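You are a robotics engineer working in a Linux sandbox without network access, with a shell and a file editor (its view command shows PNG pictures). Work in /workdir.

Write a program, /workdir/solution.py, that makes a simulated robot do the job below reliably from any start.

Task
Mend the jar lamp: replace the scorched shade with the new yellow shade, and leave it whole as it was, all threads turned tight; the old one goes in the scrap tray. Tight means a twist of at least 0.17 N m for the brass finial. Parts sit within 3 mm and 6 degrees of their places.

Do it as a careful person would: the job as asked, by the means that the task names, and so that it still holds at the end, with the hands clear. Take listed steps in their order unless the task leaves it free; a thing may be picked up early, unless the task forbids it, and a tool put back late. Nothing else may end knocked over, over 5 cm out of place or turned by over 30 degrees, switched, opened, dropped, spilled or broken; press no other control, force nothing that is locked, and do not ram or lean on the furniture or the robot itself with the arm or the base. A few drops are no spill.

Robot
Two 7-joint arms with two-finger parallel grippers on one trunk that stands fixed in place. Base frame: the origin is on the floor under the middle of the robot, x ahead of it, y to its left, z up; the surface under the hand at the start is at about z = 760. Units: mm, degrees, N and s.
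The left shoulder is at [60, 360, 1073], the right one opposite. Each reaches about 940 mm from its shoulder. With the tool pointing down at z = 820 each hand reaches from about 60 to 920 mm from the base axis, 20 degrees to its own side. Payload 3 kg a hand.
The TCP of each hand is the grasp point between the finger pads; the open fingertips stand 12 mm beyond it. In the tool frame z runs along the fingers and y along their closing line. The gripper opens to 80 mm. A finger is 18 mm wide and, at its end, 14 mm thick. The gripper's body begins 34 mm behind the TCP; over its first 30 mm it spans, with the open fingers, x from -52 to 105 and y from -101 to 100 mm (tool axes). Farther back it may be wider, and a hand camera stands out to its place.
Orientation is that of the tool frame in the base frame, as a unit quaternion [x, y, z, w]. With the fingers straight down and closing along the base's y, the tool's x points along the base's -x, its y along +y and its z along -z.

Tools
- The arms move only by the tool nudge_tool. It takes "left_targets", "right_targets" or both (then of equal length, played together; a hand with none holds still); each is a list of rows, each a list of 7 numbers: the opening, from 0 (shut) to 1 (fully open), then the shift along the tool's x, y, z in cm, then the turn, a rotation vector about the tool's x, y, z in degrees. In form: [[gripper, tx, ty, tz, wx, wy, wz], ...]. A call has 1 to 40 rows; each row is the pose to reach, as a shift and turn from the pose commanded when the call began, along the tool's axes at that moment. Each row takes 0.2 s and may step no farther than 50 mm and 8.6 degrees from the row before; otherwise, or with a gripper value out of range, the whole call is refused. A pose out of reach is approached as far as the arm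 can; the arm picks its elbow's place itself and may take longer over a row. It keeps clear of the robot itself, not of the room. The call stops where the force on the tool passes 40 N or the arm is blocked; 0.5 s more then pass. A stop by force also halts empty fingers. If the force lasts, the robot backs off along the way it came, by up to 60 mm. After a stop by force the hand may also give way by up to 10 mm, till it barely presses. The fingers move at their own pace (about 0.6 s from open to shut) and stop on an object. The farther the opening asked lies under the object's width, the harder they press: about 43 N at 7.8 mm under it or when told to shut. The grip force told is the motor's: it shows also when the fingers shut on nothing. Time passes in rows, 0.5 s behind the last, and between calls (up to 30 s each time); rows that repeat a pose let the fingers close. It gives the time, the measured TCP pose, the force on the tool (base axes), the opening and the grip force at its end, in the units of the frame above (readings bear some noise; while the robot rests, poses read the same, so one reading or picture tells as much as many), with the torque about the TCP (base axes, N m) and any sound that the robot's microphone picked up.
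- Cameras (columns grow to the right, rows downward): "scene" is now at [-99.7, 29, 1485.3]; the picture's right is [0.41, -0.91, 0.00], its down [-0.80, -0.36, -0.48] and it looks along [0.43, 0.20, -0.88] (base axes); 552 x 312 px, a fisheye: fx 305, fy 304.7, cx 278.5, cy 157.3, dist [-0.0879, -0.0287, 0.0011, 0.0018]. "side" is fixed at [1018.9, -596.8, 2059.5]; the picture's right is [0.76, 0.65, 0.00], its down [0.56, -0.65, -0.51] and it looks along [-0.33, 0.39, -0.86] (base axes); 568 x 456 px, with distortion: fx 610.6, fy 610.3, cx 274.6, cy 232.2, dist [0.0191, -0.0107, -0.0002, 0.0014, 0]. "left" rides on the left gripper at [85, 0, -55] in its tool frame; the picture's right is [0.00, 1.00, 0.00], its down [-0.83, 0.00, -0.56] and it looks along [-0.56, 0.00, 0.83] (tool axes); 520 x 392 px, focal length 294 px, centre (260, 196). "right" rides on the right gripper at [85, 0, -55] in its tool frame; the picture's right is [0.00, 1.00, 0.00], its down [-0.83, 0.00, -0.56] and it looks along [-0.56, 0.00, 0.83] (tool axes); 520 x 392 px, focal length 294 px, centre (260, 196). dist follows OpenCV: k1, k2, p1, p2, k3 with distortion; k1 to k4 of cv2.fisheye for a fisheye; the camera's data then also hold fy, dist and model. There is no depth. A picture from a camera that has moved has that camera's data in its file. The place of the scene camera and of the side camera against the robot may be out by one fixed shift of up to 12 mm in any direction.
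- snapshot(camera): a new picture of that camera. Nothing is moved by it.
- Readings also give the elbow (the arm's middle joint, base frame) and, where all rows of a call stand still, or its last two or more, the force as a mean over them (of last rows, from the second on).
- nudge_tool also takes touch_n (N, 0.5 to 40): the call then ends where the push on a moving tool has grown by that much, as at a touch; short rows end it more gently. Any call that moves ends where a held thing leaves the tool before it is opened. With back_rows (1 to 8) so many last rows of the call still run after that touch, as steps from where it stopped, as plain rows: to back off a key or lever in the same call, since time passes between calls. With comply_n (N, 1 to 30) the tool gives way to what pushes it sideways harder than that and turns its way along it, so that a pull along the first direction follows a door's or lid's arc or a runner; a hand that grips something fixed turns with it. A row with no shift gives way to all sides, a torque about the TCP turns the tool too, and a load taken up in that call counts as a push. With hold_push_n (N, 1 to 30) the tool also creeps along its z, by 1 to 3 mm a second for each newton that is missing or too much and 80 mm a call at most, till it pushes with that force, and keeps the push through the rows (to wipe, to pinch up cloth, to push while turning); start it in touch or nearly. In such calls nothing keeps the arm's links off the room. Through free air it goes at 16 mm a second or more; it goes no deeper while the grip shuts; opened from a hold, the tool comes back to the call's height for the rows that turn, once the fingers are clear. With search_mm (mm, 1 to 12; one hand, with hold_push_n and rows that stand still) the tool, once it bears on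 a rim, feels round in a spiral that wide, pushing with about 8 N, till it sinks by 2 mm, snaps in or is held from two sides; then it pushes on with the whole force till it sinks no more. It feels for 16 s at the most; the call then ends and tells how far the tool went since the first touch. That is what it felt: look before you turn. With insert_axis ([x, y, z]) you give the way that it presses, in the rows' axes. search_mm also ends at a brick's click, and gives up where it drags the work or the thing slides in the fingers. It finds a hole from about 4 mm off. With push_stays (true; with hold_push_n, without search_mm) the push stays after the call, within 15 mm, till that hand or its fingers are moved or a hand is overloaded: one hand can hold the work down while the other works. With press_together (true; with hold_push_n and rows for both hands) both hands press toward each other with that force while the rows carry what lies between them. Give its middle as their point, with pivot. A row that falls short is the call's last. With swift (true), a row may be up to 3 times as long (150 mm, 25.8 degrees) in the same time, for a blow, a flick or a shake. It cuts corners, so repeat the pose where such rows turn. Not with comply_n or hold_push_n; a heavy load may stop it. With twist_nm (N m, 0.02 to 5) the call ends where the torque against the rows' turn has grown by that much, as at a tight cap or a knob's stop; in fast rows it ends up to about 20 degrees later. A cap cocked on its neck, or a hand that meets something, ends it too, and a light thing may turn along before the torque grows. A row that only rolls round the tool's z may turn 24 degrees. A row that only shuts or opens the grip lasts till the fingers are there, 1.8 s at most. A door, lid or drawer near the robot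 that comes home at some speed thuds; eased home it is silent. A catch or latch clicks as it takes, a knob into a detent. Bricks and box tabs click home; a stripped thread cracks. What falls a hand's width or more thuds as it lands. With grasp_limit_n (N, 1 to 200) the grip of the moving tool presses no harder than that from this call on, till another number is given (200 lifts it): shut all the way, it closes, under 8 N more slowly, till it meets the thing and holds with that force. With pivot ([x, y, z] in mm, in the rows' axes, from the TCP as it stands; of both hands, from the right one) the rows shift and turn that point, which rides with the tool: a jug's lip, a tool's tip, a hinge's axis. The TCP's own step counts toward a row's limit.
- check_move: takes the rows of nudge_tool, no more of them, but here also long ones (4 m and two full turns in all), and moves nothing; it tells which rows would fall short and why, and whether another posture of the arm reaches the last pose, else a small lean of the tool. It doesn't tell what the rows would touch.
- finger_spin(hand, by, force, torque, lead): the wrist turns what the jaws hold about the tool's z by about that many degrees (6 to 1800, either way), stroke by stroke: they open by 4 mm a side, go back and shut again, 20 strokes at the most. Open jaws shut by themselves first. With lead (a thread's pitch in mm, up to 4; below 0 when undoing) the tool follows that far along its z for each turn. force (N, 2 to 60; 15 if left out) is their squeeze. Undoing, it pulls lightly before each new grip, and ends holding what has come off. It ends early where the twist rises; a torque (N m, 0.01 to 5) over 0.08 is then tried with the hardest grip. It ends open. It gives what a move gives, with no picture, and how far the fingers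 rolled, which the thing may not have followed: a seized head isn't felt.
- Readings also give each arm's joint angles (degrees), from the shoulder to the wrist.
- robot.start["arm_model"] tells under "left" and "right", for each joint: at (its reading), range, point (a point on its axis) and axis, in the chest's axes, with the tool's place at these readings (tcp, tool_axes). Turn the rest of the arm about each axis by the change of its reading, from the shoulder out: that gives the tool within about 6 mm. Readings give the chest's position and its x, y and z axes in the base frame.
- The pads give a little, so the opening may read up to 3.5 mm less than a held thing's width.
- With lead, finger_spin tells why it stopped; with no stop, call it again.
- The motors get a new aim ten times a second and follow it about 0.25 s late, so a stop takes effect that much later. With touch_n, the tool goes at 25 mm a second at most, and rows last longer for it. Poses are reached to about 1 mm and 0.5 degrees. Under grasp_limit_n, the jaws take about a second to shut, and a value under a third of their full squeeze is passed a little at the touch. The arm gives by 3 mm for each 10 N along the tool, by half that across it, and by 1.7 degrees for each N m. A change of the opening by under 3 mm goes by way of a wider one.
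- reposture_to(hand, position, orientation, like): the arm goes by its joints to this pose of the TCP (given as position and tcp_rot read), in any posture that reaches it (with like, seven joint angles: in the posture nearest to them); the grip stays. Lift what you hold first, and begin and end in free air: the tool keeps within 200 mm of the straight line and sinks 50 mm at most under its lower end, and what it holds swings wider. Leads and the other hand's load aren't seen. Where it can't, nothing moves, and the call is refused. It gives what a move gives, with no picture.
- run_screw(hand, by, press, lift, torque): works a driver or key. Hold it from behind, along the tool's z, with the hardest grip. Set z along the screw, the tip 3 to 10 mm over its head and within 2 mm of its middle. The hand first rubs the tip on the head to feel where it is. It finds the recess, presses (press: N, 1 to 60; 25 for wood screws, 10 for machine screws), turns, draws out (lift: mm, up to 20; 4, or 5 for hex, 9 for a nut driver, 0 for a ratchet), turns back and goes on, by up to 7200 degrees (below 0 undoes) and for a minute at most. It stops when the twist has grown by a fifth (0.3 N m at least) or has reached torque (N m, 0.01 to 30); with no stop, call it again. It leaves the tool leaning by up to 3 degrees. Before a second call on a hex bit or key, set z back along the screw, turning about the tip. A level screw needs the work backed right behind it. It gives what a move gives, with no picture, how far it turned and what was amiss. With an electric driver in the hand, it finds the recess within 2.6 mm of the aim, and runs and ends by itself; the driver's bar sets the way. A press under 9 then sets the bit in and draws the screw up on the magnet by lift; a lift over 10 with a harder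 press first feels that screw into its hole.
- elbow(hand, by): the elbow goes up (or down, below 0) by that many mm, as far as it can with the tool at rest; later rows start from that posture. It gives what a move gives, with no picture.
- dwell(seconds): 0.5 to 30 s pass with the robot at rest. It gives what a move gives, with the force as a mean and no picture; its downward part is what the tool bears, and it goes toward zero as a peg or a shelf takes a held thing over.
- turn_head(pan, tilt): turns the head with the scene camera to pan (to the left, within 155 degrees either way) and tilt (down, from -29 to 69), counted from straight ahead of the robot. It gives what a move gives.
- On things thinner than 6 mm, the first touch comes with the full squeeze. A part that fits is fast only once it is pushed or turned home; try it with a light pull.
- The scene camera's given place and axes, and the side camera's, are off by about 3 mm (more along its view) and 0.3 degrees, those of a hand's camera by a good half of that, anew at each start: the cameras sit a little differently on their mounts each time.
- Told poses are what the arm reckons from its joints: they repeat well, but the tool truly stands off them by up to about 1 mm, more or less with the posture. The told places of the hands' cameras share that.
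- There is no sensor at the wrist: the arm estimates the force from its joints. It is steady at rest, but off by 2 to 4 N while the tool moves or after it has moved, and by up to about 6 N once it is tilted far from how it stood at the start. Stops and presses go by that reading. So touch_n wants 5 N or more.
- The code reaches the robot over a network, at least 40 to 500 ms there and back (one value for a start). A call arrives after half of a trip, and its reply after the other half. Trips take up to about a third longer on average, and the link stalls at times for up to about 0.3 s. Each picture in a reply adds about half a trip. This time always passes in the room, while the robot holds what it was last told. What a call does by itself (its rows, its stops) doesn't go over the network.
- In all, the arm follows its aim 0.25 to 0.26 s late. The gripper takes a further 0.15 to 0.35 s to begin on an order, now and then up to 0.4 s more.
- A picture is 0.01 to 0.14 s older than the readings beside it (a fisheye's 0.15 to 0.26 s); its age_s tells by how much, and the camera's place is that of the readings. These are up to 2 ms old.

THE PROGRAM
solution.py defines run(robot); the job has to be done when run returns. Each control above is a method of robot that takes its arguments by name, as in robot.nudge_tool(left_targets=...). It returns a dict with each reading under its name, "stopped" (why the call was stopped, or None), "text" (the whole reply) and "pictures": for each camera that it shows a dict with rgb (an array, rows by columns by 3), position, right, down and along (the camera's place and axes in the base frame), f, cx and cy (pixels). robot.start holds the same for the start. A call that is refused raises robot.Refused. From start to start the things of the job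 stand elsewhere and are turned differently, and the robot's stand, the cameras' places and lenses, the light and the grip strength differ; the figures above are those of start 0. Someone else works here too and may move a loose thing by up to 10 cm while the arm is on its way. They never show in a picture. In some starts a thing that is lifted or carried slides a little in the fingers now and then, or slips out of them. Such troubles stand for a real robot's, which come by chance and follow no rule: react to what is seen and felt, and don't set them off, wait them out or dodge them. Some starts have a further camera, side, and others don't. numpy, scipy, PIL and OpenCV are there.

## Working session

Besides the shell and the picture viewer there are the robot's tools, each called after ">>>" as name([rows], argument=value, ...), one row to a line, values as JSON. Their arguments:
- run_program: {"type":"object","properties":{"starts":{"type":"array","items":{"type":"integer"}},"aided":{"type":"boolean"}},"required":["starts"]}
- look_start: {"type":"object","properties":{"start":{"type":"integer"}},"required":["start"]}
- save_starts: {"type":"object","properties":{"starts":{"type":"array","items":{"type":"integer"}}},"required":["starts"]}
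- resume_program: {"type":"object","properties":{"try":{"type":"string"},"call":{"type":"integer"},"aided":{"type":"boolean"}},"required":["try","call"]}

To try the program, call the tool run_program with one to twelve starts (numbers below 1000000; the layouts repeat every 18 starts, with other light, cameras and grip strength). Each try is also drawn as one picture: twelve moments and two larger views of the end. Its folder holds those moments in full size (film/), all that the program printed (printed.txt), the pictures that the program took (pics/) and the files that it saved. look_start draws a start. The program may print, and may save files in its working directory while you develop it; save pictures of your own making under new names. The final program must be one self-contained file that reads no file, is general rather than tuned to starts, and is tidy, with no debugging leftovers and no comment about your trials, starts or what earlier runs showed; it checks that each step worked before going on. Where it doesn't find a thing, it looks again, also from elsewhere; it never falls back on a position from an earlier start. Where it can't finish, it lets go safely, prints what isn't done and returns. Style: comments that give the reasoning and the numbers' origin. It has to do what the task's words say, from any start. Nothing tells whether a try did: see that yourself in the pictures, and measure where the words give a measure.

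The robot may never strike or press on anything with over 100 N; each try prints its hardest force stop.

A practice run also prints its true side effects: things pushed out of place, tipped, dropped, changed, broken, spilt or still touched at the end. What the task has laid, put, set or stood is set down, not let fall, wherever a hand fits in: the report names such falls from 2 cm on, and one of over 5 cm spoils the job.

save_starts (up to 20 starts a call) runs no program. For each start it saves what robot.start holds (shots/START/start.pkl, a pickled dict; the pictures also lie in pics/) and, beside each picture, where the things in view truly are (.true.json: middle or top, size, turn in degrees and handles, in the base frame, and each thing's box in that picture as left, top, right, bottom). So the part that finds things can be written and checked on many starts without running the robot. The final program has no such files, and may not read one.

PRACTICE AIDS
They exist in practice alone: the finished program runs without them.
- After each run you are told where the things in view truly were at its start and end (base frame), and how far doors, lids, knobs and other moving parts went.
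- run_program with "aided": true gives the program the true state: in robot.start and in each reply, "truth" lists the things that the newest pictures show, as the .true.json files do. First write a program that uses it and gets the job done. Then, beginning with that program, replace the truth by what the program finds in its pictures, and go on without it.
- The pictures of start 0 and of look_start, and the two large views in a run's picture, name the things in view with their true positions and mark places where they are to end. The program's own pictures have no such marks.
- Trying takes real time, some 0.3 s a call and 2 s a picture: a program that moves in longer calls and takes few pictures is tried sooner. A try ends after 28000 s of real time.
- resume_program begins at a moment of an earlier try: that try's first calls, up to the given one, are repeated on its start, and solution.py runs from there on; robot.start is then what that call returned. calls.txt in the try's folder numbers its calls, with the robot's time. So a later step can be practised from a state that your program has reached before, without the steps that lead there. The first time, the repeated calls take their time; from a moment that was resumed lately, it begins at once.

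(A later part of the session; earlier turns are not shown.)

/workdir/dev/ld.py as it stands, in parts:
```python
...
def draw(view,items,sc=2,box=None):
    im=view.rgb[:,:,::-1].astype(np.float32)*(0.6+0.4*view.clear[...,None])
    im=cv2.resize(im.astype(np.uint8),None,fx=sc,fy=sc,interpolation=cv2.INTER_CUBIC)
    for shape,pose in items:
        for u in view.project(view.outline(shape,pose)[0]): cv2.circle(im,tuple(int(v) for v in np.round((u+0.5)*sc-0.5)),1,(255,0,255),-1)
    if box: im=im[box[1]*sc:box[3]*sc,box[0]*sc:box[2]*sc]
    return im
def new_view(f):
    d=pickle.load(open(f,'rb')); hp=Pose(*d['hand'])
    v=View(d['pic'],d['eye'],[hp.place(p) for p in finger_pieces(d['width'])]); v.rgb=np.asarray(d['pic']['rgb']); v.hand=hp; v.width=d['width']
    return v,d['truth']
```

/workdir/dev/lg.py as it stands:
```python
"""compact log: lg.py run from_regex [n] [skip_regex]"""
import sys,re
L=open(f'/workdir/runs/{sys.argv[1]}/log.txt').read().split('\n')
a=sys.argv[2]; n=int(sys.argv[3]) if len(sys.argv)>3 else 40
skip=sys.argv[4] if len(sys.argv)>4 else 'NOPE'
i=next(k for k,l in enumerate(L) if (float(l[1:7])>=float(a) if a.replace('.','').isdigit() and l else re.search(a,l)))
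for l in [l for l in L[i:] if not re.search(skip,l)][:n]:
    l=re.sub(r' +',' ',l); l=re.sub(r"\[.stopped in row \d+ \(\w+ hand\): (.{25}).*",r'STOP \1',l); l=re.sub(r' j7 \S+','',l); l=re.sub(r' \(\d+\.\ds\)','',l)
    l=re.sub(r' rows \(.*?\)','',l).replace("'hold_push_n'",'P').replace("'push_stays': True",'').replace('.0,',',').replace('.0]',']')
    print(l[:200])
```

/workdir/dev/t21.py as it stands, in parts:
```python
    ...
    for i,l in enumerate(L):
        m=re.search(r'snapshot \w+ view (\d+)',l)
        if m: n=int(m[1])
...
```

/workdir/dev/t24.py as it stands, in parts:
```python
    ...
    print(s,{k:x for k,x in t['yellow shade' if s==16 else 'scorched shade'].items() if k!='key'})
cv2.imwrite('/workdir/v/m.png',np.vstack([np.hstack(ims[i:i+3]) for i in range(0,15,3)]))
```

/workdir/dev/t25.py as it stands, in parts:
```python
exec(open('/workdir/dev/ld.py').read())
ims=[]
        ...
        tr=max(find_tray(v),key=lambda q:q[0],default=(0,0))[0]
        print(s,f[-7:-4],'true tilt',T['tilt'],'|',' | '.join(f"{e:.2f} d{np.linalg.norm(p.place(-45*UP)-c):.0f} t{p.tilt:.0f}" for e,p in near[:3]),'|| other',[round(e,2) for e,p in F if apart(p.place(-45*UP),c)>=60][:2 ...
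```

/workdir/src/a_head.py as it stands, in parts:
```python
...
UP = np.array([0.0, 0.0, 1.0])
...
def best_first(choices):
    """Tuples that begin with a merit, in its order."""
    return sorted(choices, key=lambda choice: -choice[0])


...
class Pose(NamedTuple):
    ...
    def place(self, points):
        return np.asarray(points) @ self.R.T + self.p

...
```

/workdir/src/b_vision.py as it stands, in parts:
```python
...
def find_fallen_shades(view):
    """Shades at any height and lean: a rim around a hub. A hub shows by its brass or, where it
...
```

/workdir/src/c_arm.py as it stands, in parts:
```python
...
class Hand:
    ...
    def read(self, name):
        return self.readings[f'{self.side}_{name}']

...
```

>>> run_program(starts=[0,1,2,3,5,6,7,11], aided=true)

```text
start 0: the program ran to its end; ended at 464 s after 296 calls; force stops 0; side effects: rp old is still touched; picture: runs/027_start0/film.png
truly, at the start (base frame, mm): blue jar lamp middle [601.0, -41.0, 849.0], turned -105.0 degrees; yellow shade middle [648.0, 373.0, 805.0], turned -134.0 degrees; brass finial middle [601.0, -41.0, 944.0], turned -105.0 degrees; scorched shade middle [601.0, -41.0, 890.0], turned -105.0 degrees; scrap tray top [611.0, -317.0, 764.0], turned -84.0 degrees; scrap tray middle [611.0, -317.0, 780.0], turned -84.0 degrees
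truly, at the end (base frame, mm): blue jar lamp middle [600.0, -43.0, 849.0], turned -99.0 degrees; yellow shade middle [648.0, 373.0, 805.0], turned -134.0 degrees; brass finial middle [560.0, 159.0, 777.0], turned 31.0 degrees; scorched shade middle [713.0, -540.0, 858.0], turned -57.0 degrees; scrap tray top [611.0, -317.0, 764.0], turned -84.0 degrees; glue dish middle [860.0, -470.0, 777.0], turned -90.0 degrees; glue brush middle [823.0, -621.0, 764.0], turned 10.0 degrees; water bowl middle [800.0, -724.0, 783.0], turned -90.0 degrees; peg lever middle [821.0, -330.0, 765.0], turned to -0.0 degrees (shut 0.0, open 15.0); clothes peg middle [814.0, -330.0, 765.0], turned 60.0 degrees; scrap tray middle [611.0, -317.0, 780.0], turned -84.0 degrees; sponge middle [930.0, -725.0, 776.0]; peg tin middle [1035.0, -475.0, 786.0], turned -110.0 degrees; crumpled backing paper middle [1035.0, -635.0, 769.0], turned -90.0 degrees; peg lever middle [915.0, -239.0, 765.0], turned to -0.0 degrees (shut 0.0, open 15.0); clothes peg middle [910.0, -233.0, 765.0], turned 14.0 degrees
truly, parts that move: peg lever turns from 0 (shut) to 15 (open) degrees: -0 at the start, -0 to -0 on the way, -0 at the end; peg lever turns from 0 (shut) to 15 (open) degrees: 7.3 at the start, 7.3 to 7.3 on the way, 7.3 at the end; peg lever turns from 0 (shut) to 15 (open) degrees: 7.3 at the start, 7.3 to 7.3 on the way, 7.3 at the end; peg lever turns from 0 (shut) to 15 (open) degrees: -0 at the start, -0 to -0 on the way, -0 at the end; peg lever turns from 0 (shut) to 15 (open) degrees: -0 at the start, -0 to -0 on the way, -0 at the end; peg lever turns from 0 (shut) to 15 (open) degrees: -0 at the start, -0 to -0 on the way, -0 at the end; peg lever turns from 0 (shut) to 15 (open) degrees: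 -0 at the start, -0 to -0 on the way, -0 at the end; peg lever turns from 0 (shut) to 15 (open) degrees: -0 at the start, -0 to -0 on the way, -0 at the end
Done: find the lamp, the yellow shade and the tray.
Done: take the finial off.
DROP sco lamp 36 -> z 868.0 tilt 35 d 24
Setback: the scorched shade has left the fingers.
Setback: the scorched shade is nowhere in sight.
Setback: the scorched shade is not in the hand as it should be.
Setback: the scorched shade is not in the hand as it should be.
Setback: the scorched shade is not in the hand as it should be.
Setback: the scorched shade is not in the hand as it should be.
Setback: the scorched shade is not in the hand as it should be.
Setback: the scorched shade is not in the hand as it should be.
Stopped, as the scorched shade is not in the hand as it should be. Not done: put the scorched shade in the tray; seat the yellow shade on the lamp; screw the finial on tight; check the lamp.
Setback: the scorched shade is not in the hand as it should be.
Setback: the scorched shade is not in the hand as it should be.
Setback: the scorched shade is not in the hand as it should be.
The hands could not be cleared, as the scorched shade is not in the hand as it should be.
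calls 296 views 51 t 463.4

start 1: the program ran to its end; ended at 316 s after 221 calls; force stops 0; side effects: rp old is still touched; picture: runs/027_start1/film.png
truly, at the start (base frame, mm): blue jar lamp middle [638.0, -61.0, 849.0], turned -84.0 degrees; yellow shade middle [540.0, 153.0, 805.0], turned 142.0 degrees; brass finial middle [638.0, -61.0, 944.0], turned -84.0 degrees; scorched shade middle [638.0, -61.0, 890.0], turned -84.0 degrees; scrap tray top [545.0, -354.0, 764.0], turned -99.0 degrees; scrap tray middle [545.0, -354.0, 780.0], turned -99.0 degrees; tucking tool middle [786.0, 219.0, 765.0], turned -65.0 degrees; clothes peg middle [764.0, -330.0, 765.0], turned 60.0 degrees; peg lever middle [771.0, -330.0, 765.0], turned to -0.0 degrees (shut 0.0, open 15.0)
truly, at the end (base frame, mm): blue jar lamp middle [627.0, -61.0, 849.0], turned -62.0 degrees; yellow shade middle [540.0, 153.0, 805.0], turned 142.0 degrees; brass finial middle [756.0, -280.0, 777.0], turned 134.0 degrees; scorched shade middle [494.0, -142.0, 865.0], turned -92.0 degrees; scrap tray top [545.0, -354.0, 764.0], turned -99.0 degrees; scrap tray middle [545.0, -354.0, 780.0], turned -99.0 degrees; clothes peg middle [769.0, -175.0, 765.0], turned 78.0 degrees; peg lever middle [776.0, -173.0, 765.0], turned to -0.0 degrees (shut 0.0, open 15.0); clothes peg middle [764.0, -330.0, 765.0], turned 60.0 degrees; peg lever middle [771.0, -330.0, 765.0], turned to -0.0 degrees (shut 0.0, open 15.0); clothes peg middle [834.0, -205.0, 765.0], turned 0.0 degrees; peg lever middle [838.0, -211.0, 765.0], turned to -0.0 degrees (shut 0.0, open 15.0); clothes peg middle [840.0, -211.0, 774.0], turned 22.0 degrees; peg lever middle [846.0, -216.0,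 774.0], turned to -0.0 degrees (shut 0.0, open 15.0); peg lever middle [848.0, -128.0, 765.0], turned to -0.0 degrees (shut 0.0, open 15.0); clothes peg middle [848.0, -121.0, 765.0], turned -31.0 degrees
truly, parts that move: peg lever turns from 0 (shut) to 15 (open) degrees: -0 at the start, -0 to -0 on the way, -0 at the end; peg lever turns from 0 (shut) to 15 (open) degrees: 7.3 at the start, 7.3 to 7.3 on the way, 7.3 at the end; peg lever turns from 0 (shut) to 15 (open) degrees: -0 at the start, -0 to -0 on the way, -0 at the end; peg lever turns from 0 (shut) to 15 (open) degrees: 7.3 at the start, 7.3 to 7.3 on the way, 7.3 at the end; peg lever turns from 0 (shut) to 15 (open) degrees: -0 at the start, -0 to -0 on the way, -0 at the end; peg lever turns from 0 (shut) to 15 (open) degrees: -0 at the start, -0 to -0 on the way, -0 at the end; peg lever turns from 0 (shut) to 15 (open) degrees: 7.3 at the start, 7.3 to 7.3 on the way, 7.3 at the end; peg lever turns from 0 (shut) to 15 (open) degrees: -0 at the start, -0 to -0 on the way, -0 at the end
Done: find the lamp, the yellow shade and the tray.
Done: take the finial off.
DROP sco lamp 30 -> z 857.0 tilt 25 d 23
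Setback: the scorched shade has left the fingers.
Setback: the scorched shade is not in the hand as it should be.
Setback: the scorched shade is not in the hand as it should be.
Setback: the scorched shade is not in the hand as it should be.
Setback: the scorched shade is not in the hand as it should be.
Setback: the scorched shade is not in the hand as it should be.
Setback: the scorched shade is not in the hand as it should be.
Setback: the scorched shade is not in the hand as it should be.
Stopped, as the scorched shade is not in the hand as it should be. Not done: put the scorched shade in the tray; seat the yellow shade on the lamp; screw the finial on tight; check the lamp.
Setback: the scorched shade is not in the hand as it should be.
Setback: the scorched shade is not in the hand as it should be.
Setback: the scorched shade is not in the hand as it should be.
The hands could not be cleared, as the scorched shade is not in the hand as it should be.
calls 221 views 36 t 315.8

start 2: the program ran to its end; ended at 595 s after 338 calls; force stops 0; side effects: rp old was dropped, not set down; picture: runs/027_start2/film.png
truly, at the start (base frame, mm): blue jar lamp middle [553.0, 173.0, 849.0], turned -56.0 degrees; yellow shade middle [507.0, 404.0, 805.0], turned -95.0 degrees; brass finial middle [553.0, 173.0, 944.0], turned -56.0 degrees; scorched shade middle [553.0, 173.0, 890.0], turned -56.0 degrees; scrap tray top [543.0, -253.0, 764.0], turned -82.0 degrees; scrap tray middle [543.0, -253.0, 780.0], turned -82.0 degrees; clothes peg middle [719.0, -125.0, 765.0], turned 78.0 degrees; peg lever middle [726.0, -123.0, 765.0], turned to -0.0 degrees (shut 0.0, open 15.0); clothes peg middle [857.0, 11.0, 910.0], turned 16.0 degrees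; peg lever middle [862.0, 6.0, 907.0], turned to 7.3 degrees (shut 0.0, open 15.0); clothes peg middle [912.0, -141.0, 939.0], turned 26.0 degrees; peg lever middle [913.0, -135.0, 934.0], turned to 7.3 degrees (shut 0.0, open 15.0); clothes peg middle [714.0, -280.0, 765.0], turned 60.0 degrees; clothes peg middle [790.0, -162.0, 774.0], turned 22.0 degrees; peg lever middle [796.0, -166.0, 774.0], turned to -0.0 degrees (shut 0.0, open 15.0); peg lever middle [721.0, -280.0, 765.0], turned to -0.0 degrees (shut 0.0, open 15.0)
truly, at the end (base frame, mm): blue jar lamp middle [552.0, 173.0, 849.0], turned -52.0 degrees; yellow shade middle [507.0, 404.0, 805.0], turned -95.0 degrees; brass finial middle [460.0, -9.0, 777.0], turned 63.0 degrees; scorched shade middle [549.0, 155.0, 816.0], turned -95.0 degrees; scrap tray top [543.0, -253.0, 764.0], turned -82.0 degrees
truly, parts that move: peg lever turns from 0 (shut) to 15 (open) degrees: -0 at the start, -0 to -0 on the way, -0 at the end; peg lever turns from 0 (shut) to 15 (open) degrees: 7.3 at the start, 7.3 to 7.3 on the way, 7.3 at the end; peg lever turns from 0 (shut) to 15 (open) degrees: 7.3 at the start, 7.3 to 7.3 on the way, 7.3 at the end; peg lever turns from 0 (shut) to 15 (open) degrees: -0 at the start, -0 to -0 on the way, -0 at the end; peg lever turns from 0 (shut) to 15 (open) degrees: -0 at the start, -0 to -0 on the way, -0 at the end; peg lever turns from 0 (shut) to 15 (open) degrees: 7.3 at the start, 7.3 to 7.3 on the way, 7.3 at the end; peg lever turns from 0 (shut) to 15 (open) degrees: -0 at the start, -0 to -0 on the way, -0 at the end; peg lever turns from 0 (shut) to 15 (open) degrees: -0 at the start, -0 to -0 on the way, -0 at the end
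Done: find the lamp, the yellow shade and the tray.
Done: take the finial off.
DROP sco lamp 47 -> z 816.0 tilt 10 d 19
Setback: the scorched shade has left the fingers.
Setback: the scorched shade has been moved.
Setback: the scorched shade has been moved.
Setback: the scorched shade has been moved.
Setback: the scorched shade has been moved.
Setback: the scorched shade has been moved.
Setback: the scorched shade has been moved.
Setback: the scorched shade is out of reach.
Stopped, as the scorched shade is out of reach. Not done: put the scorched shade in the tray; seat the yellow shade on the lamp; screw the finial on tight; check the lamp.
calls 338 views 53 t 595.3

start 3: the program ran to its end; ended at 332 s after 240 calls; force stops 0; side effects: rp old is still touched; picture: runs/027_start3/film.png
truly, at the start (base frame, mm): blue jar lamp middle [505.0, 131.0, 849.0], turned -95.0 degrees; yellow shade middle [607.0, 375.0, 805.0], turned -32.0 degrees; brass finial middle [505.0, 131.0, 944.0], turned -95.0 degrees; scorched shade middle [505.0, 131.0, 890.0], turned -95.0 degrees; scrap tray top [575.0, -190.0, 764.0], turned -113.0 degrees; clothes peg middle [907.0, 11.0, 910.0], turned 16.0 degrees; peg lever middle [912.0, 6.0, 907.0], turned to 7.3 degrees (shut 0.0, open 15.0); clothes peg middle [963.0, -141.0, 939.0], turned 26.0 degrees; peg lever middle [964.0, -135.0, 934.0], turned to 7.3 degrees (shut 0.0, open 15.0); clothes peg middle [769.0, -125.0, 765.0], turned 78.0 degrees; peg lever middle [776.0, -123.0, 765.0], turned to -0.0 degrees (shut 0.0, open 15.0); scrap tray middle [575.0, -190.0, 780.0], turned -113.0 degrees; peg lever middle [908.0, 16.0, 847.0], turned to 7.3 degrees (shut 0.0, open 15.0); clothes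 peg middle [903.0, 22.0, 846.0], turned 19.0 degrees; front fabric margin middle [952.0, -69.0, 860.0], its own corners [[934.0, 5.0, 797.0], [936.0, 1.0, 794.0], [919.0, -5.0, 793.0], [917.0, -1.0, 796.0]], 37% lying open; clothes peg middle [840.0, -161.0, 774.0], turned 22.0 degrees
truly, at the end (base frame, mm): blue jar lamp middle [504.0, 128.0, 849.0], turned -91.0 degrees; yellow shade middle [607.0, 375.0, 805.0], turned -32.0 degrees; brass finial middle [710.0, 145.0, 777.0], turned 52.0 degrees; scorched shade middle [701.0, -30.0, 860.0], turned -75.0 degrees; scrap tray top [575.0, -190.0, 764.0], turned -113.0 degrees; clothes peg middle [769.0, -125.0, 765.0], turned 78.0 degrees; peg lever middle [776.0, -123.0, 765.0], turned to -0.0 degrees (shut 0.0, open 15.0); peg lever middle [848.0, -78.0, 765.0], turned to -0.0 degrees (shut 0.0, open 15.0); scrap tray middle [575.0, -190.0, 780.0], turned -113.0 degrees; clothes peg middle [848.0, -71.0, 765.0], turned -31.0 degrees; clothes peg middle [834.0, -155.0, 765.0], turned 1.0 degrees; clothes peg middle [840.0, -161.0, 774.0], turned 22.0 degrees; peg lever middle [838.0, -161.0, 765.0], turned to -0.0 degrees (shut 0.0, open 15.0); peg lever middle [846.0, -166.0, 774.0], turned to -0.0 degrees (shut 0.0, open 15.0); peg lever middle [912.0, 6.0, 907.0], turned to 7.3 degrees (shut 0.0, open 15.0); clothes peg middle [907.0, 11.0, 910.0], turned 16.0 degrees
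truly, parts that move: peg lever turns from 0 (shut) to 15 (open) degrees: 7.3 at the start, 7.3 to 7.3 on the way, 7.3 at the end; peg lever turns from 0 (shut) to 15 (open) degrees: 7.3 at the start, 7.3 to 7.3 on the way, 7.3 at the end; peg lever turns from 0 (shut) to 15 (open) degrees: -0 at the start, -0 to -0 on the way, -0 at the end; peg lever turns from 0 (shut) to 15 (open) degrees: 7.3 at the start, 7.3 to 7.3 on the way, 7.3 at the end; peg lever turns from 0 (shut) to 15 (open) degrees: -0 at the start, -0 to -0 on the way, -0 at the end; peg lever turns from 0 (shut) to 15 (open) degrees: -0 at the start, -0 to -0 on the way, -0 at the end; peg lever turns from 0 (shut) to 15 (open) degrees: -0 at the start, -0 to -0 on the way, -0 at the end; peg lever turns from 0 (shut) to 15 (open) degrees: -0 at the start, -0 to -0 on the way, -0 at the end
Done: find the lamp, the yellow shade and the tray.
Done: take the finial off.
DROP sco lamp 12 -> z 817.0 tilt 10 d 18
Setback: the scorched shade has left the fingers.
Setback: the scorched shade is not in the hand as it should be.
Setback: the scorched shade is not in the hand as it should be.
Setback: the scorched shade is not in the hand as it should be.
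Setback: the scorched shade is not in the hand as it should be.
Setback: the scorched shade is not in the hand as it should be.
Setback: the scorched shade is not in the hand as it should be.
Setback: the scorched shade is not in the hand as it should be.
Stopped, as the scorched shade is not in the hand as it should be. Not done: put the scorched shade in the tray; seat the yellow shade on the lamp; screw the finial on tight; check the lamp.
Setback: the scorched shade is not in the hand as it should be.
Setback: the scorched shade is not in the hand as it should be.
Setback: the scorched shade is not in the hand as it should be.
The hands could not be cleared, as the scorched shade is not in the hand as it should be.
calls 240 views 40 t 331.9

start 5: the program ran to its end; ended at 1154 s after 627 calls; force stops 2, the hardest at 40 N; side effects: rp old was dropped, not set down; picture: runs/027_start5/film.png
truly, at the start (base frame, mm): blue jar lamp middle [631.0, 14.0, 849.0], turned -109.0 degrees; yellow shade middle [584.0, 277.0, 805.0], turned 73.0 degrees; brass finial middle [631.0, 14.0, 944.0], turned -109.0 degrees; scorched shade middle [631.0, 14.0, 890.0], turned -109.0 degrees; scrap tray top [604.0, -232.0, 764.0], turned -168.0 degrees; scrap tray middle [604.0, -232.0, 780.0], turned -168.0 degrees; clothes peg middle [907.0, -139.0, 910.0], turned 16.0 degrees; peg lever middle [912.0, -144.0, 907.0], turned to 7.3 degrees (shut 0.0, open 15.0); tucking tool middle [786.0, 118.0, 765.0], turned -65.0 degrees; double-sided tape roll middle [800.0, 320.0, 766.0], turned -90.0 degrees; nozzle cap middle [972.0, 143.0, 934.0], turned -63.0 degrees; clothes peg middle [769.0, -275.0, 765.0], turned 78.0 degrees; peg lever middle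 [776.0, -273.0, 765.0], turned to -0.0 degrees (shut 0.0, open 15.0); glue nozzle middle [972.0, 143.0, 919.0], turned -63.0 degrees; clothes peg middle [903.0, -129.0, 846.0], turned 19.0 degrees; peg lever middle [908.0, -135.0, 847.0], turned to 7.3 degrees (shut 0.0, open 15.0)
truly, at the end (base frame, mm): 
truly, parts that move: peg lever turns from 0 (shut) to 15 (open) degrees: 7.3 at the start, 7.3 to 7.3 on the way, 7.3 at the end; peg lever turns from 0 (shut) to 15 (open) degrees: -0 at the start, -0 to -0 on the way, -0 at the end; peg lever turns from 0 (shut) to 15 (open) degrees: 7.3 at the start, 7.3 to 7.3 on the way, 7.3 at the end; peg lever turns from 0 (shut) to 15 (open) degrees: -0 at the start, -0 to -0 on the way, -0 at the end; peg lever turns from 0 (shut) to 15 (open) degrees: -0 at the start, -0 to -0 on the way, -0 at the end; peg lever turns from 0 (shut) to 15 (open) degrees: -0 at the start, -0 to -0 on the way, -0 at the end; peg lever turns from 0 (shut) to 15 (open) degrees: -0 at the start, -0 to -0 on the way, -0 at the end; peg lever turns from 0 (shut) to 15 (open) degrees: 7.3 at the start, 7.3 to 7.3 on the way, 7.3 at the end
Done: find the lamp, the yellow shade and the tray.
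Done: take the finial off.
DROP sco lamp 17 -> z 890.0 tilt 10 d 12
Setback: the scorched shade has left the fingers.
DROP sco tray 46 -> z 809.0 tilt 0 d 31
Setback: the scorched shade has left the fingers.
Done: put the scorched shade in the tray.
DROP yel lamp 72 -> z 805.0 tilt 180 d 227
Setback: the yellow shade has left the fingers.
Setback: the yellow shade could not be seen from close by.
Setback: the yellow shade could not be seen from close by.
Setback: the yellow shade could not be seen from close by.
Setback: the yellow shade could not be seen from close by.
Setback: the yellow shade could not be seen from close by.
Setback: the left hand was stopped: stopped in row 5 (left hand): the force on the tool passed its limit at 40 N (the readings are from after the stop); the commanded pose is now the measured one.
Setback: the left hand was stopped: stopped in row 6 (left hand): the force on the tool passed its limit at 40 N (the readings are from after the stop); the commanded pose is now the measured one.
Stopped, as the left hand was stopped: stopped in row 6 (left hand): the force on the tool passed its limit at 40 N (the readings are from after the stop); the commanded pose is now the measured one. Not done: seat the yellow shade on the lamp; screw the finial on tight; check the lamp.
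calls 627 views 114 t 1154.1

start 6: the program ran to its end; ended at 1002 s after 656 calls; force stops 0; side effects: rp old was dropped, not set down; rp shade was dropped, not set down; picture: runs/027_start6/film.png
truly, at the start (base frame, mm): blue jar lamp middle [583.0, 39.0, 849.0], turned -164.0 degrees; yellow shade middle [546.0, 240.0, 805.0], turned -119.0 degrees; brass finial middle [583.0, 39.0, 944.0], turned -164.0 degrees; scorched shade middle [583.0, 39.0, 890.0], turned -164.0 degrees; scrap tray top [592.0, -289.0, 764.0], turned -71.0 degrees
truly, at the end (base frame, mm): blue jar lamp middle [586.0, 35.0, 849.0], turned -159.0 degrees; yellow shade middle [586.0, 36.0, 890.0], turned -165.0 degrees; brass finial middle [586.0, 35.0, 944.0], turned 71.0 degrees; scorched shade middle [593.0, -290.0, 809.0], turned -150.0 degrees; scrap tray top [593.0, -289.0, 764.0], turned -71.0 degrees
truly, parts that move: peg lever turns from 0 (shut) to 15 (open) degrees: 7.3 at the start, 7.3 to 7.3 on the way, 7.3 at the end; peg lever turns from 0 (shut) to 15 (open) degrees: 7.3 at the start, 7.3 to 7.3 on the way, 7.3 at the end; peg lever turns from 0 (shut) to 15 (open) degrees: -0 at the start, -0 to -0 on the way, -0 at the end; peg lever turns from 0 (shut) to 15 (open) degrees: -0 at the start, -0 to -0 on the way, -0 at the end; peg lever turns from 0 (shut) to 15 (open) degrees: -0 at the start, -0 to -0 on the way, -0 at the end; peg lever turns from 0 (shut) to 15 (open) degrees: -0 at the start, -0 to -0 on the way, -0 at the end; peg lever turns from 0 (shut) to 15 (open) degrees: 7.3 at the start, -0 to 7.3 on the way, 7.3 at the end; peg lever turns from 0 (shut) to 15 (open) degrees: -0 at the start, -0 to -0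 on the way, -0 at the end
Done: find the lamp, the yellow shade and the tray.
Done: take the finial off.
DROP sco lamp 31 -> z 818.0 tilt 11 d 16
Setback: the scorched shade has left the fingers.
DROP sco tray 33 -> z 826.0 tilt 15 d 23
Setback: the scorched shade has left the fingers.
Done: put the scorched shade in the tray.
DROP yel lamp 98 -> z 827.0 tilt 21 d 119
Setback: the yellow shade has left the fingers.
Setback: the yellow shade has left the fingers.
Setback: the yellow shade has left the fingers.
Done: seat the yellow shade on the lamp.
The finial stood a twist of 0.38 N m.
Done: screw the finial on tight.
Done: check the lamp.
calls 656 views 90 t 1001.4

start 7: the program ran to its end; ended at 372 s after 222 calls; force stops 0; side effects: rp old is still touched; rp old was dropped, not set down; picture: runs/027_start7/film.png
truly, at the start (base frame, mm): blue jar lamp middle [586.0, -64.0, 849.0], turned -143.0 degrees; yellow shade middle [618.0, 161.0, 805.0], turned -169.0 degrees; brass finial middle [586.0, -64.0, 944.0], turned -143.0 degrees; scorched shade middle [586.0, -64.0, 890.0], turned -143.0 degrees; scrap tray top [612.0, -307.0, 764.0], turned -86.0 degrees; scrap tray middle [612.0, -307.0, 780.0], turned -86.0 degrees
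truly, at the end (base frame, mm): blue jar lamp middle [583.0, -43.0, 849.0], turned -145.0 degrees; yellow shade middle [618.0, 161.0, 805.0], turned -169.0 degrees; brass finial middle [730.0, -155.0, 777.0], turned -155.0 degrees; scorched shade middle [596.0, -133.0, 1000.0], turned -139.0 degrees; scrap tray top [612.0, -307.0, 764.0], turned -86.0 degrees; scrap tray middle [612.0, -307.0, 780.0], turned -86.0 degrees; clothes peg middle [819.0, -225.0, 765.0], turned 78.0 degrees; peg lever middle [826.0, -223.0, 765.0], turned to -0.0 degrees (shut 0.0, open 15.0); clothes peg middle [957.0, -89.0, 910.0], turned 16.0 degrees; peg lever middle [962.0, -94.0, 907.0], turned to 7.3 degrees (shut 0.0, open 15.0); peg lever middle [898.0, -178.0, 765.0], turned to -0.0 degrees (shut 0.0, open 15.0); clothes peg middle [898.0, -171.0, 765.0], turned -31.0 degrees; peg lever middle [958.0, -84.0, 847.0], turned to 7.3 degrees (shut 0.0, open 15.0); clothes peg middle [953.0, -78.0, 846.0], turned 19.0 degrees; clothes peg middle [890.0, -261.0, 774.0], turned 22.0 degrees; clothes peg middle [884.0, -255.0, 765.0], turned 1.0 degrees
truly, parts that move: peg lever turns from 0 (shut) to 15 (open) degrees: -0 at the start, -0 to -0 on the way, -0 at the end; peg lever turns from 0 (shut) to 15 (open) degrees: 7.3 at the start, 7.3 to 7.3 on the way, 7.3 at the end; peg lever turns from 0 (shut) to 15 (open) degrees: 7.3 at the start, 7.3 to 7.3 on the way, 7.3 at the end; peg lever turns from 0 (shut) to 15 (open) degrees: -0 at the start, -0 to -0 on the way, -0 at the end; peg lever turns from 0 (shut) to 15 (open) degrees: 7.3 at the start, 7.3 to 7.3 on the way, 7.3 at the end; peg lever turns from 0 (shut) to 15 (open) degrees: -0 at the start, -0 to -0 on the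 way, -0 at the end; peg lever turns from 0 (shut) to 15 (open) degrees: -0 at the start, -0 to -0 on the way, -0 at the end; peg lever turns from 0 (shut) to 15 (open) degrees: -0 at the start, -0 to -0 on the way, -0 at the end
Done: find the lamp, the yellow shade and the tray.
Done: take the finial off.
DROP sco lamp 14 -> z 889.0 tilt 10 d 12
Setback: the scorched shade has left the fingers.
DROP sco tray 105 -> z 835.0 tilt 31 d 128
Setback: the scorched shade has left the fingers.
Setback: the scorched shade is not in the hand as it should be.
Setback: there is no room on the table for the scorched shade.
Setback: there is no room on the table for the scorched shade.
Setback: there is no room on the table for the scorched shade.
Setback: there is no room on the table for the scorched shade.
Setback: there is no room on the table for the scorched shade.
Stopped, as there is no room on the table for the scorched shade. Not done: put the scorched shade in the tray; seat the yellow shade on the lamp; screw the finial on tight; check the lamp.
Setback: there is no room on the table for the scorched shade.
Setback: there is no room on the table for the scorched shade.
Setback: there is no room on the table for the scorched shade.
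The hands could not be cleared, as there is no room on the table for the scorched shade.
calls 222 views 32 t 372.3

start 11: the program ran to its end; ended at 1035 s after 520 calls; force stops 0; side effects: rp old was dropped, not set down; picture: runs/027_start11/film.png
truly, at the start (base frame, mm): blue jar lamp middle [615.0, 48.0, 849.0], turned -98.0 degrees; yellow shade middle [651.0, 369.0, 805.0], turned 132.0 degrees; brass finial middle [615.0, 48.0, 944.0], turned -98.0 degrees; scorched shade middle [615.0, 48.0, 890.0], turned -98.0 degrees; scrap tray top [651.0, -291.0, 764.0], turned -75.0 degrees; scrap tray middle [651.0, -291.0, 780.0], turned -75.0 degrees
truly, at the end (base frame, mm): blue jar lamp middle [615.0, 48.0, 849.0], turned -97.0 degrees; yellow shade middle [651.0, 369.0, 805.0], turned 132.0 degrees; brass finial middle [764.0, 190.0, 777.0], turned 55.0 degrees; scorched shade middle [612.0, 26.0, 865.0], turned -99.0 degrees; scrap tray top [651.0, -291.0, 764.0], turned -75.0 degrees
truly, parts that move: peg lever turns from 0 (shut) to 15 (open) degrees: -0 at the start, -0 to -0 on the way, -0 at the end; peg lever turns from 0 (shut) to 15 (open) degrees: 7.3 at the start, 7.3 to 7.3 on the way, 7.3 at the end; peg lever turns from 0 (shut) to 15 (open) degrees: 7.3 at the start, 7.3 to 7.3 on the way, 7.3 at the end; peg lever turns from 0 (shut) to 15 (open) degrees: -0 at the start, -0 to -0 on the way, -0 at the end; peg lever turns from 0 (shut) to 15 (open) degrees: -0 at the start, -0 to -0 on the way, -0 at the end; peg lever turns from 0 (shut) to 15 (open) degrees: -0 at the start, -0 to -0 on the way, -0 at the end; peg lever turns from 0 (shut) to 15 (open) degrees: -0 at the start, -0 to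 -0 on the way, -0 at the end; peg lever turns from 0 (shut) to 15 (open) degrees: -0 at the start, -0 to -0 on the way, -0 at the end
Done: find the lamp, the yellow shade and the tray.
Done: take the finial off.
DROP sco lamp 33 -> z 865.0 tilt 34 d 22
Setback: the scorched shade has left the fingers.
Setback: the scorched shade is nowhere in sight.
Setback: the scorched shade is nowhere in sight.
Setback: the scorched shade is nowhere in sight.
Setback: the scorched shade is nowhere in sight.
Setback: the scorched shade is nowhere in sight.
Setback: the scorched shade is nowhere in sight.
Setback: the scorched shade is nowhere in sight.
Stopped, as the scorched shade is nowhere in sight. Not done: put the scorched shade in the tray; seat the yellow shade on the lamp; screw the finial on tight; check the lamp.
calls 520 views 101 t 1035.3
```

```bash
cd /workdir && for s in 3; do python3 dev/lg.py 027_start$s '>> pick_shade' 200 'NOPE' | awk '/FAULT/{f=1} f' | awk '/>> pick_shade/{g=1} g' | grep -v "settle_shade" | head -24 | cut -c1-140; done
cat > dev/t26.py <<'E'
exec(open('/workdir/dev/ld.py').read())
import re
ims=[]
for s in (0,1,3,7):
    L=open(f'/workdir/runs/027_start{s}/log.txt').read()
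    n=int(re.findall(r'view (\d+)',L[:L.index('!! see_held_shade')])[-1])
    for k in (n-1,n):
        v,t=new_view(f'/workdir/runs/027_start{s}/view_{k:03d}.pkl'); im=v.rgb[:,:,::-1].copy(); cv2.putText(im,f"{s} {k} tilt {t['scorched shade']['tilt']} hand {v.hand.tilt:.0f}",(5,20),0,0.7,(255,0,255),2); ims.append(cv2.resize(im,None,fx=0.7,fy=0.7))
cv2.imwrite('/workdir/v/m.png',np.vstack([np.hstack(ims[i::2]) for i in (0,1)]))
E
python3 dev/t26.py
```

```text
[ 253.4] >> pick_shade right scorched shade 
[ 259.8] #190 r 1 -> (484.7,112.2,961.8) yaw 116.1 tilt 0.4 F (0.4,2.7,-1.8) Tz 0.19 w 24.0 0.0 
[ 261] #191 r 3 -> (484.9,112.2,1014.6) yaw 116.1 tilt 0.5 F (0.9,-0.8,-2.6) Tz -0.06 w 24.0 0.0 
[ 265.3] #192 r 19 -> (420.2,92.1,1015.2) yaw 11.4 tilt 33.4 F (0.1,1.5,-1.5) Tz -0.09 w 24.0 0.0 
[ 266.7] #193 r 4 -> (419.6,93.4,886.1) yaw 11.7 tilt 33.4 F (1.1,2,-1.1) Tz 0.21 w 24.0 0.1 
[ 267.8] #195 snapshot right view 29
[ 267.8] >> spot_shade scorched shade
[ 267.8] find_fallen_shades 0.52 (601.8,385.8,850.2) yaw -28.9 tilt 0.0 | 0.50 (592.8,416.3,849.6) yaw -19.9 tilt 0.0 | 0.50 (2519.9,464.6,8
[ 272.5] #196 r 1 -> (429.7,97.8,867.9) yaw 11.8 tilt 33.2 F (-0.2,1.1,0.0) Tz 0.07 w 24.0 0.1 
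[ 274.1] #197 r 5 {'touch_n': 6.0} -> (442.9,103,848.5) yaw 11.7 tilt 33.4 F (-0.2,1.5,-0.3) Tz 0.06 w 24.0 0.1 
[ 275.2] #198 r 1 -> (443,102.9,848.4) yaw 11.6 tilt 33.4 F (0.2,2.3,0.1) Tz 0.09 w 3.2 38.7 
[ 275.2] TRUTH scorched shade ([489, 120, 817], -135, 11)
[ 278] #199 r 11 -> (437.9,94.6,897.0) yaw 11.5 tilt 33.3 F (-0.6,3.6,-4.3) Tz -0.26 w 3.2 39.4 
[ 278] TRUTH blue jar lamp ([504, 128, 849], -91, 0)
[ 278] TRUTH scorched shade ([484, 111, 866], -135, 10)
[ 279.2] #200 r 3 -> (436.8,94.6,903.6) yaw 15.5 tilt 24.8 F (1,1.6,-1.9) Tz -0.08 w 3.2 38.8 
[ 279.2] TRUTH scorched shade ([480, 106, 866], -134, 0)
[ 281.8] #201 r 10 -> (436.9,94.7,1039.5) yaw 15.4 tilt 24.8 F (0.3,1.3,-2.0) Tz 0.1 w 3.2 39.5 
[ 281.8] TRUTH scorched shade ([480, 106, 1002], -134, 0)
[ 281.8] >> see_held_shade right
[ 282.9] TRUTH scorched shade ([479, 106, 1002], -134, 0)
[ 282.9] #203 snapshot right view 30
[ 282.9] !! see_held_shade Setback the scorched shade is not in the hand as it should be
[ 282.9] !! pick_shade Setback the scorched shade is not in the hand as it should be
```

View /workdir/v/m.png

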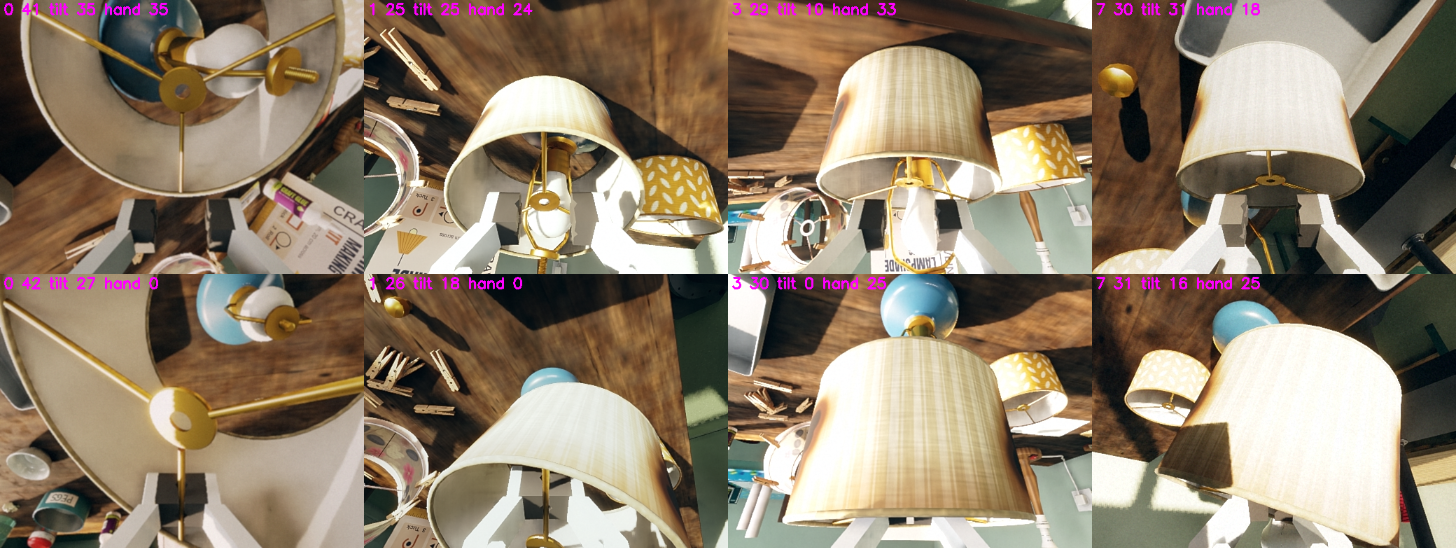

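```bash
cd /workdir && n=$(grep -n "passed its limit" runs/027_start5/log.txt | head -1 | cut -d: -f1); sed -n "$((n-9)),$((n))p" runs/027_start5/log.txt | grep -v TRUTH | sed -E 's/ +/ /g; s/ j7 \S+//; s/ rows \([^)]*\)//' | cut -c1-190; cat > dev/t27.py <<'E'
exec(open('/workdir/dev/ld.py').read())
import re
ims=[]
for s,name,cnt in ((11,'scorched shade',4),(5,'yellow shade',4)):
    L=open(f'/workdir/runs/027_start{s}/log.txt').read()
    ns=re.findall(r'view (\d+)',L[L.index('FAULT '+name):])[:cnt]
    for k in map(int,ns):
        v,t=new_view(f'/workdir/runs/027_start{s}/view_{k:03d}.pkl'); c=np.array(t[name]['centre'])
        F=best_first(find_fallen_shades(v)); print(s,k,[f"{e:.2f} d{np.linalg.norm(p.place(-45*UP)-c):.0f} t{p.tilt:.0f}" for e,p in F[:4]])
        ims.append(cv2.resize(draw(v,[(shade_outline,F[0][1])],2),None,fx=0.36,fy=0.36,interpolation=cv2.INTER_AREA))
cv2.imwrite('/workdir/v/m.png',np.vstack([np.hstack(ims[i:i+4]) for i in (0,4)]))
E
python3 dev/t27.py
```

```text
[1095.8] >> fit_new_shade
[1095.8] >> inspect_bare_lamp left
[1103.8] #601 l 10 -> (629.7,12.0,1016.4) yaw -0.1 tilt 0.3 F (-2.1,0.0,0.8) Tz 0.21 w 22.1 0.0 
[1104.7] #602 l 1 -> (630.1,12.9,1014.0) yaw 0.3 tilt 0.4 F (-2.0,-1.0,1.9) Tz 0.38 w 22.1 0.0 
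[1105.8] #604 snapshot left view 109
[1105.8] settle_saddle 0.75 (630.9,13.6,924.8) yaw 3.2 tilt 0.0 (0.0s)
[1105.8] >> fetch_shade yellow shade 
[1105.8] >> inspect left yellow shade
[1108.7] #605 l 6 -> (543.7,223.1,1015.3) yaw 0.3 tilt 0.3 F (-1.3,-0.1,2.5) Tz 0.15 w 22.1 0.0 
[1110.7] #606 l 5 -> (545.0,223.8,816.0) yaw 0.5 tilt 0.5 F (-4.2,-0.8,4.8) Tz 0.42 w 22.1 0.1 ['stops so far: 1, the hardest at 40 N', 'stopped in row 5 (left hand): the force on the tool p
11 26 ['0.17 d455 t0', '0.13 d163 t30', '0.12 d348 t0', '0.11 d337 t0']
11 27 ['0.72 d348 t0', '0.72 d348 t0', '0.72 d348 t0', '0.72 d348 t1']
11 28 ['0.73 d348 t0', '0.73 d348 t0', '0.73 d348 t0', '0.73 d348 t0']
11 29 ['0.81 d351 t1', '0.81 d351 t1', '0.81 d351 t1', '0.81 d351 t1']
5 46 ['0.33 d23 t64', '0.33 d401 t0', '0.25 d475 t33', '0.24 d380 t32']
5 47 ['0.45 d74 t40', '0.41 d45 t30', '0.40 d26 t0', '0.39 d40 t44']
5 48 ['0.52 d56 t34', '0.42 d32 t17', '0.37 d420 t40', '0.34 d2 t0']
5 49 ['0.33 d0 t0', '0.28 d176 t0', '0.27 d8 t0', '0.23 d172 t0']
```

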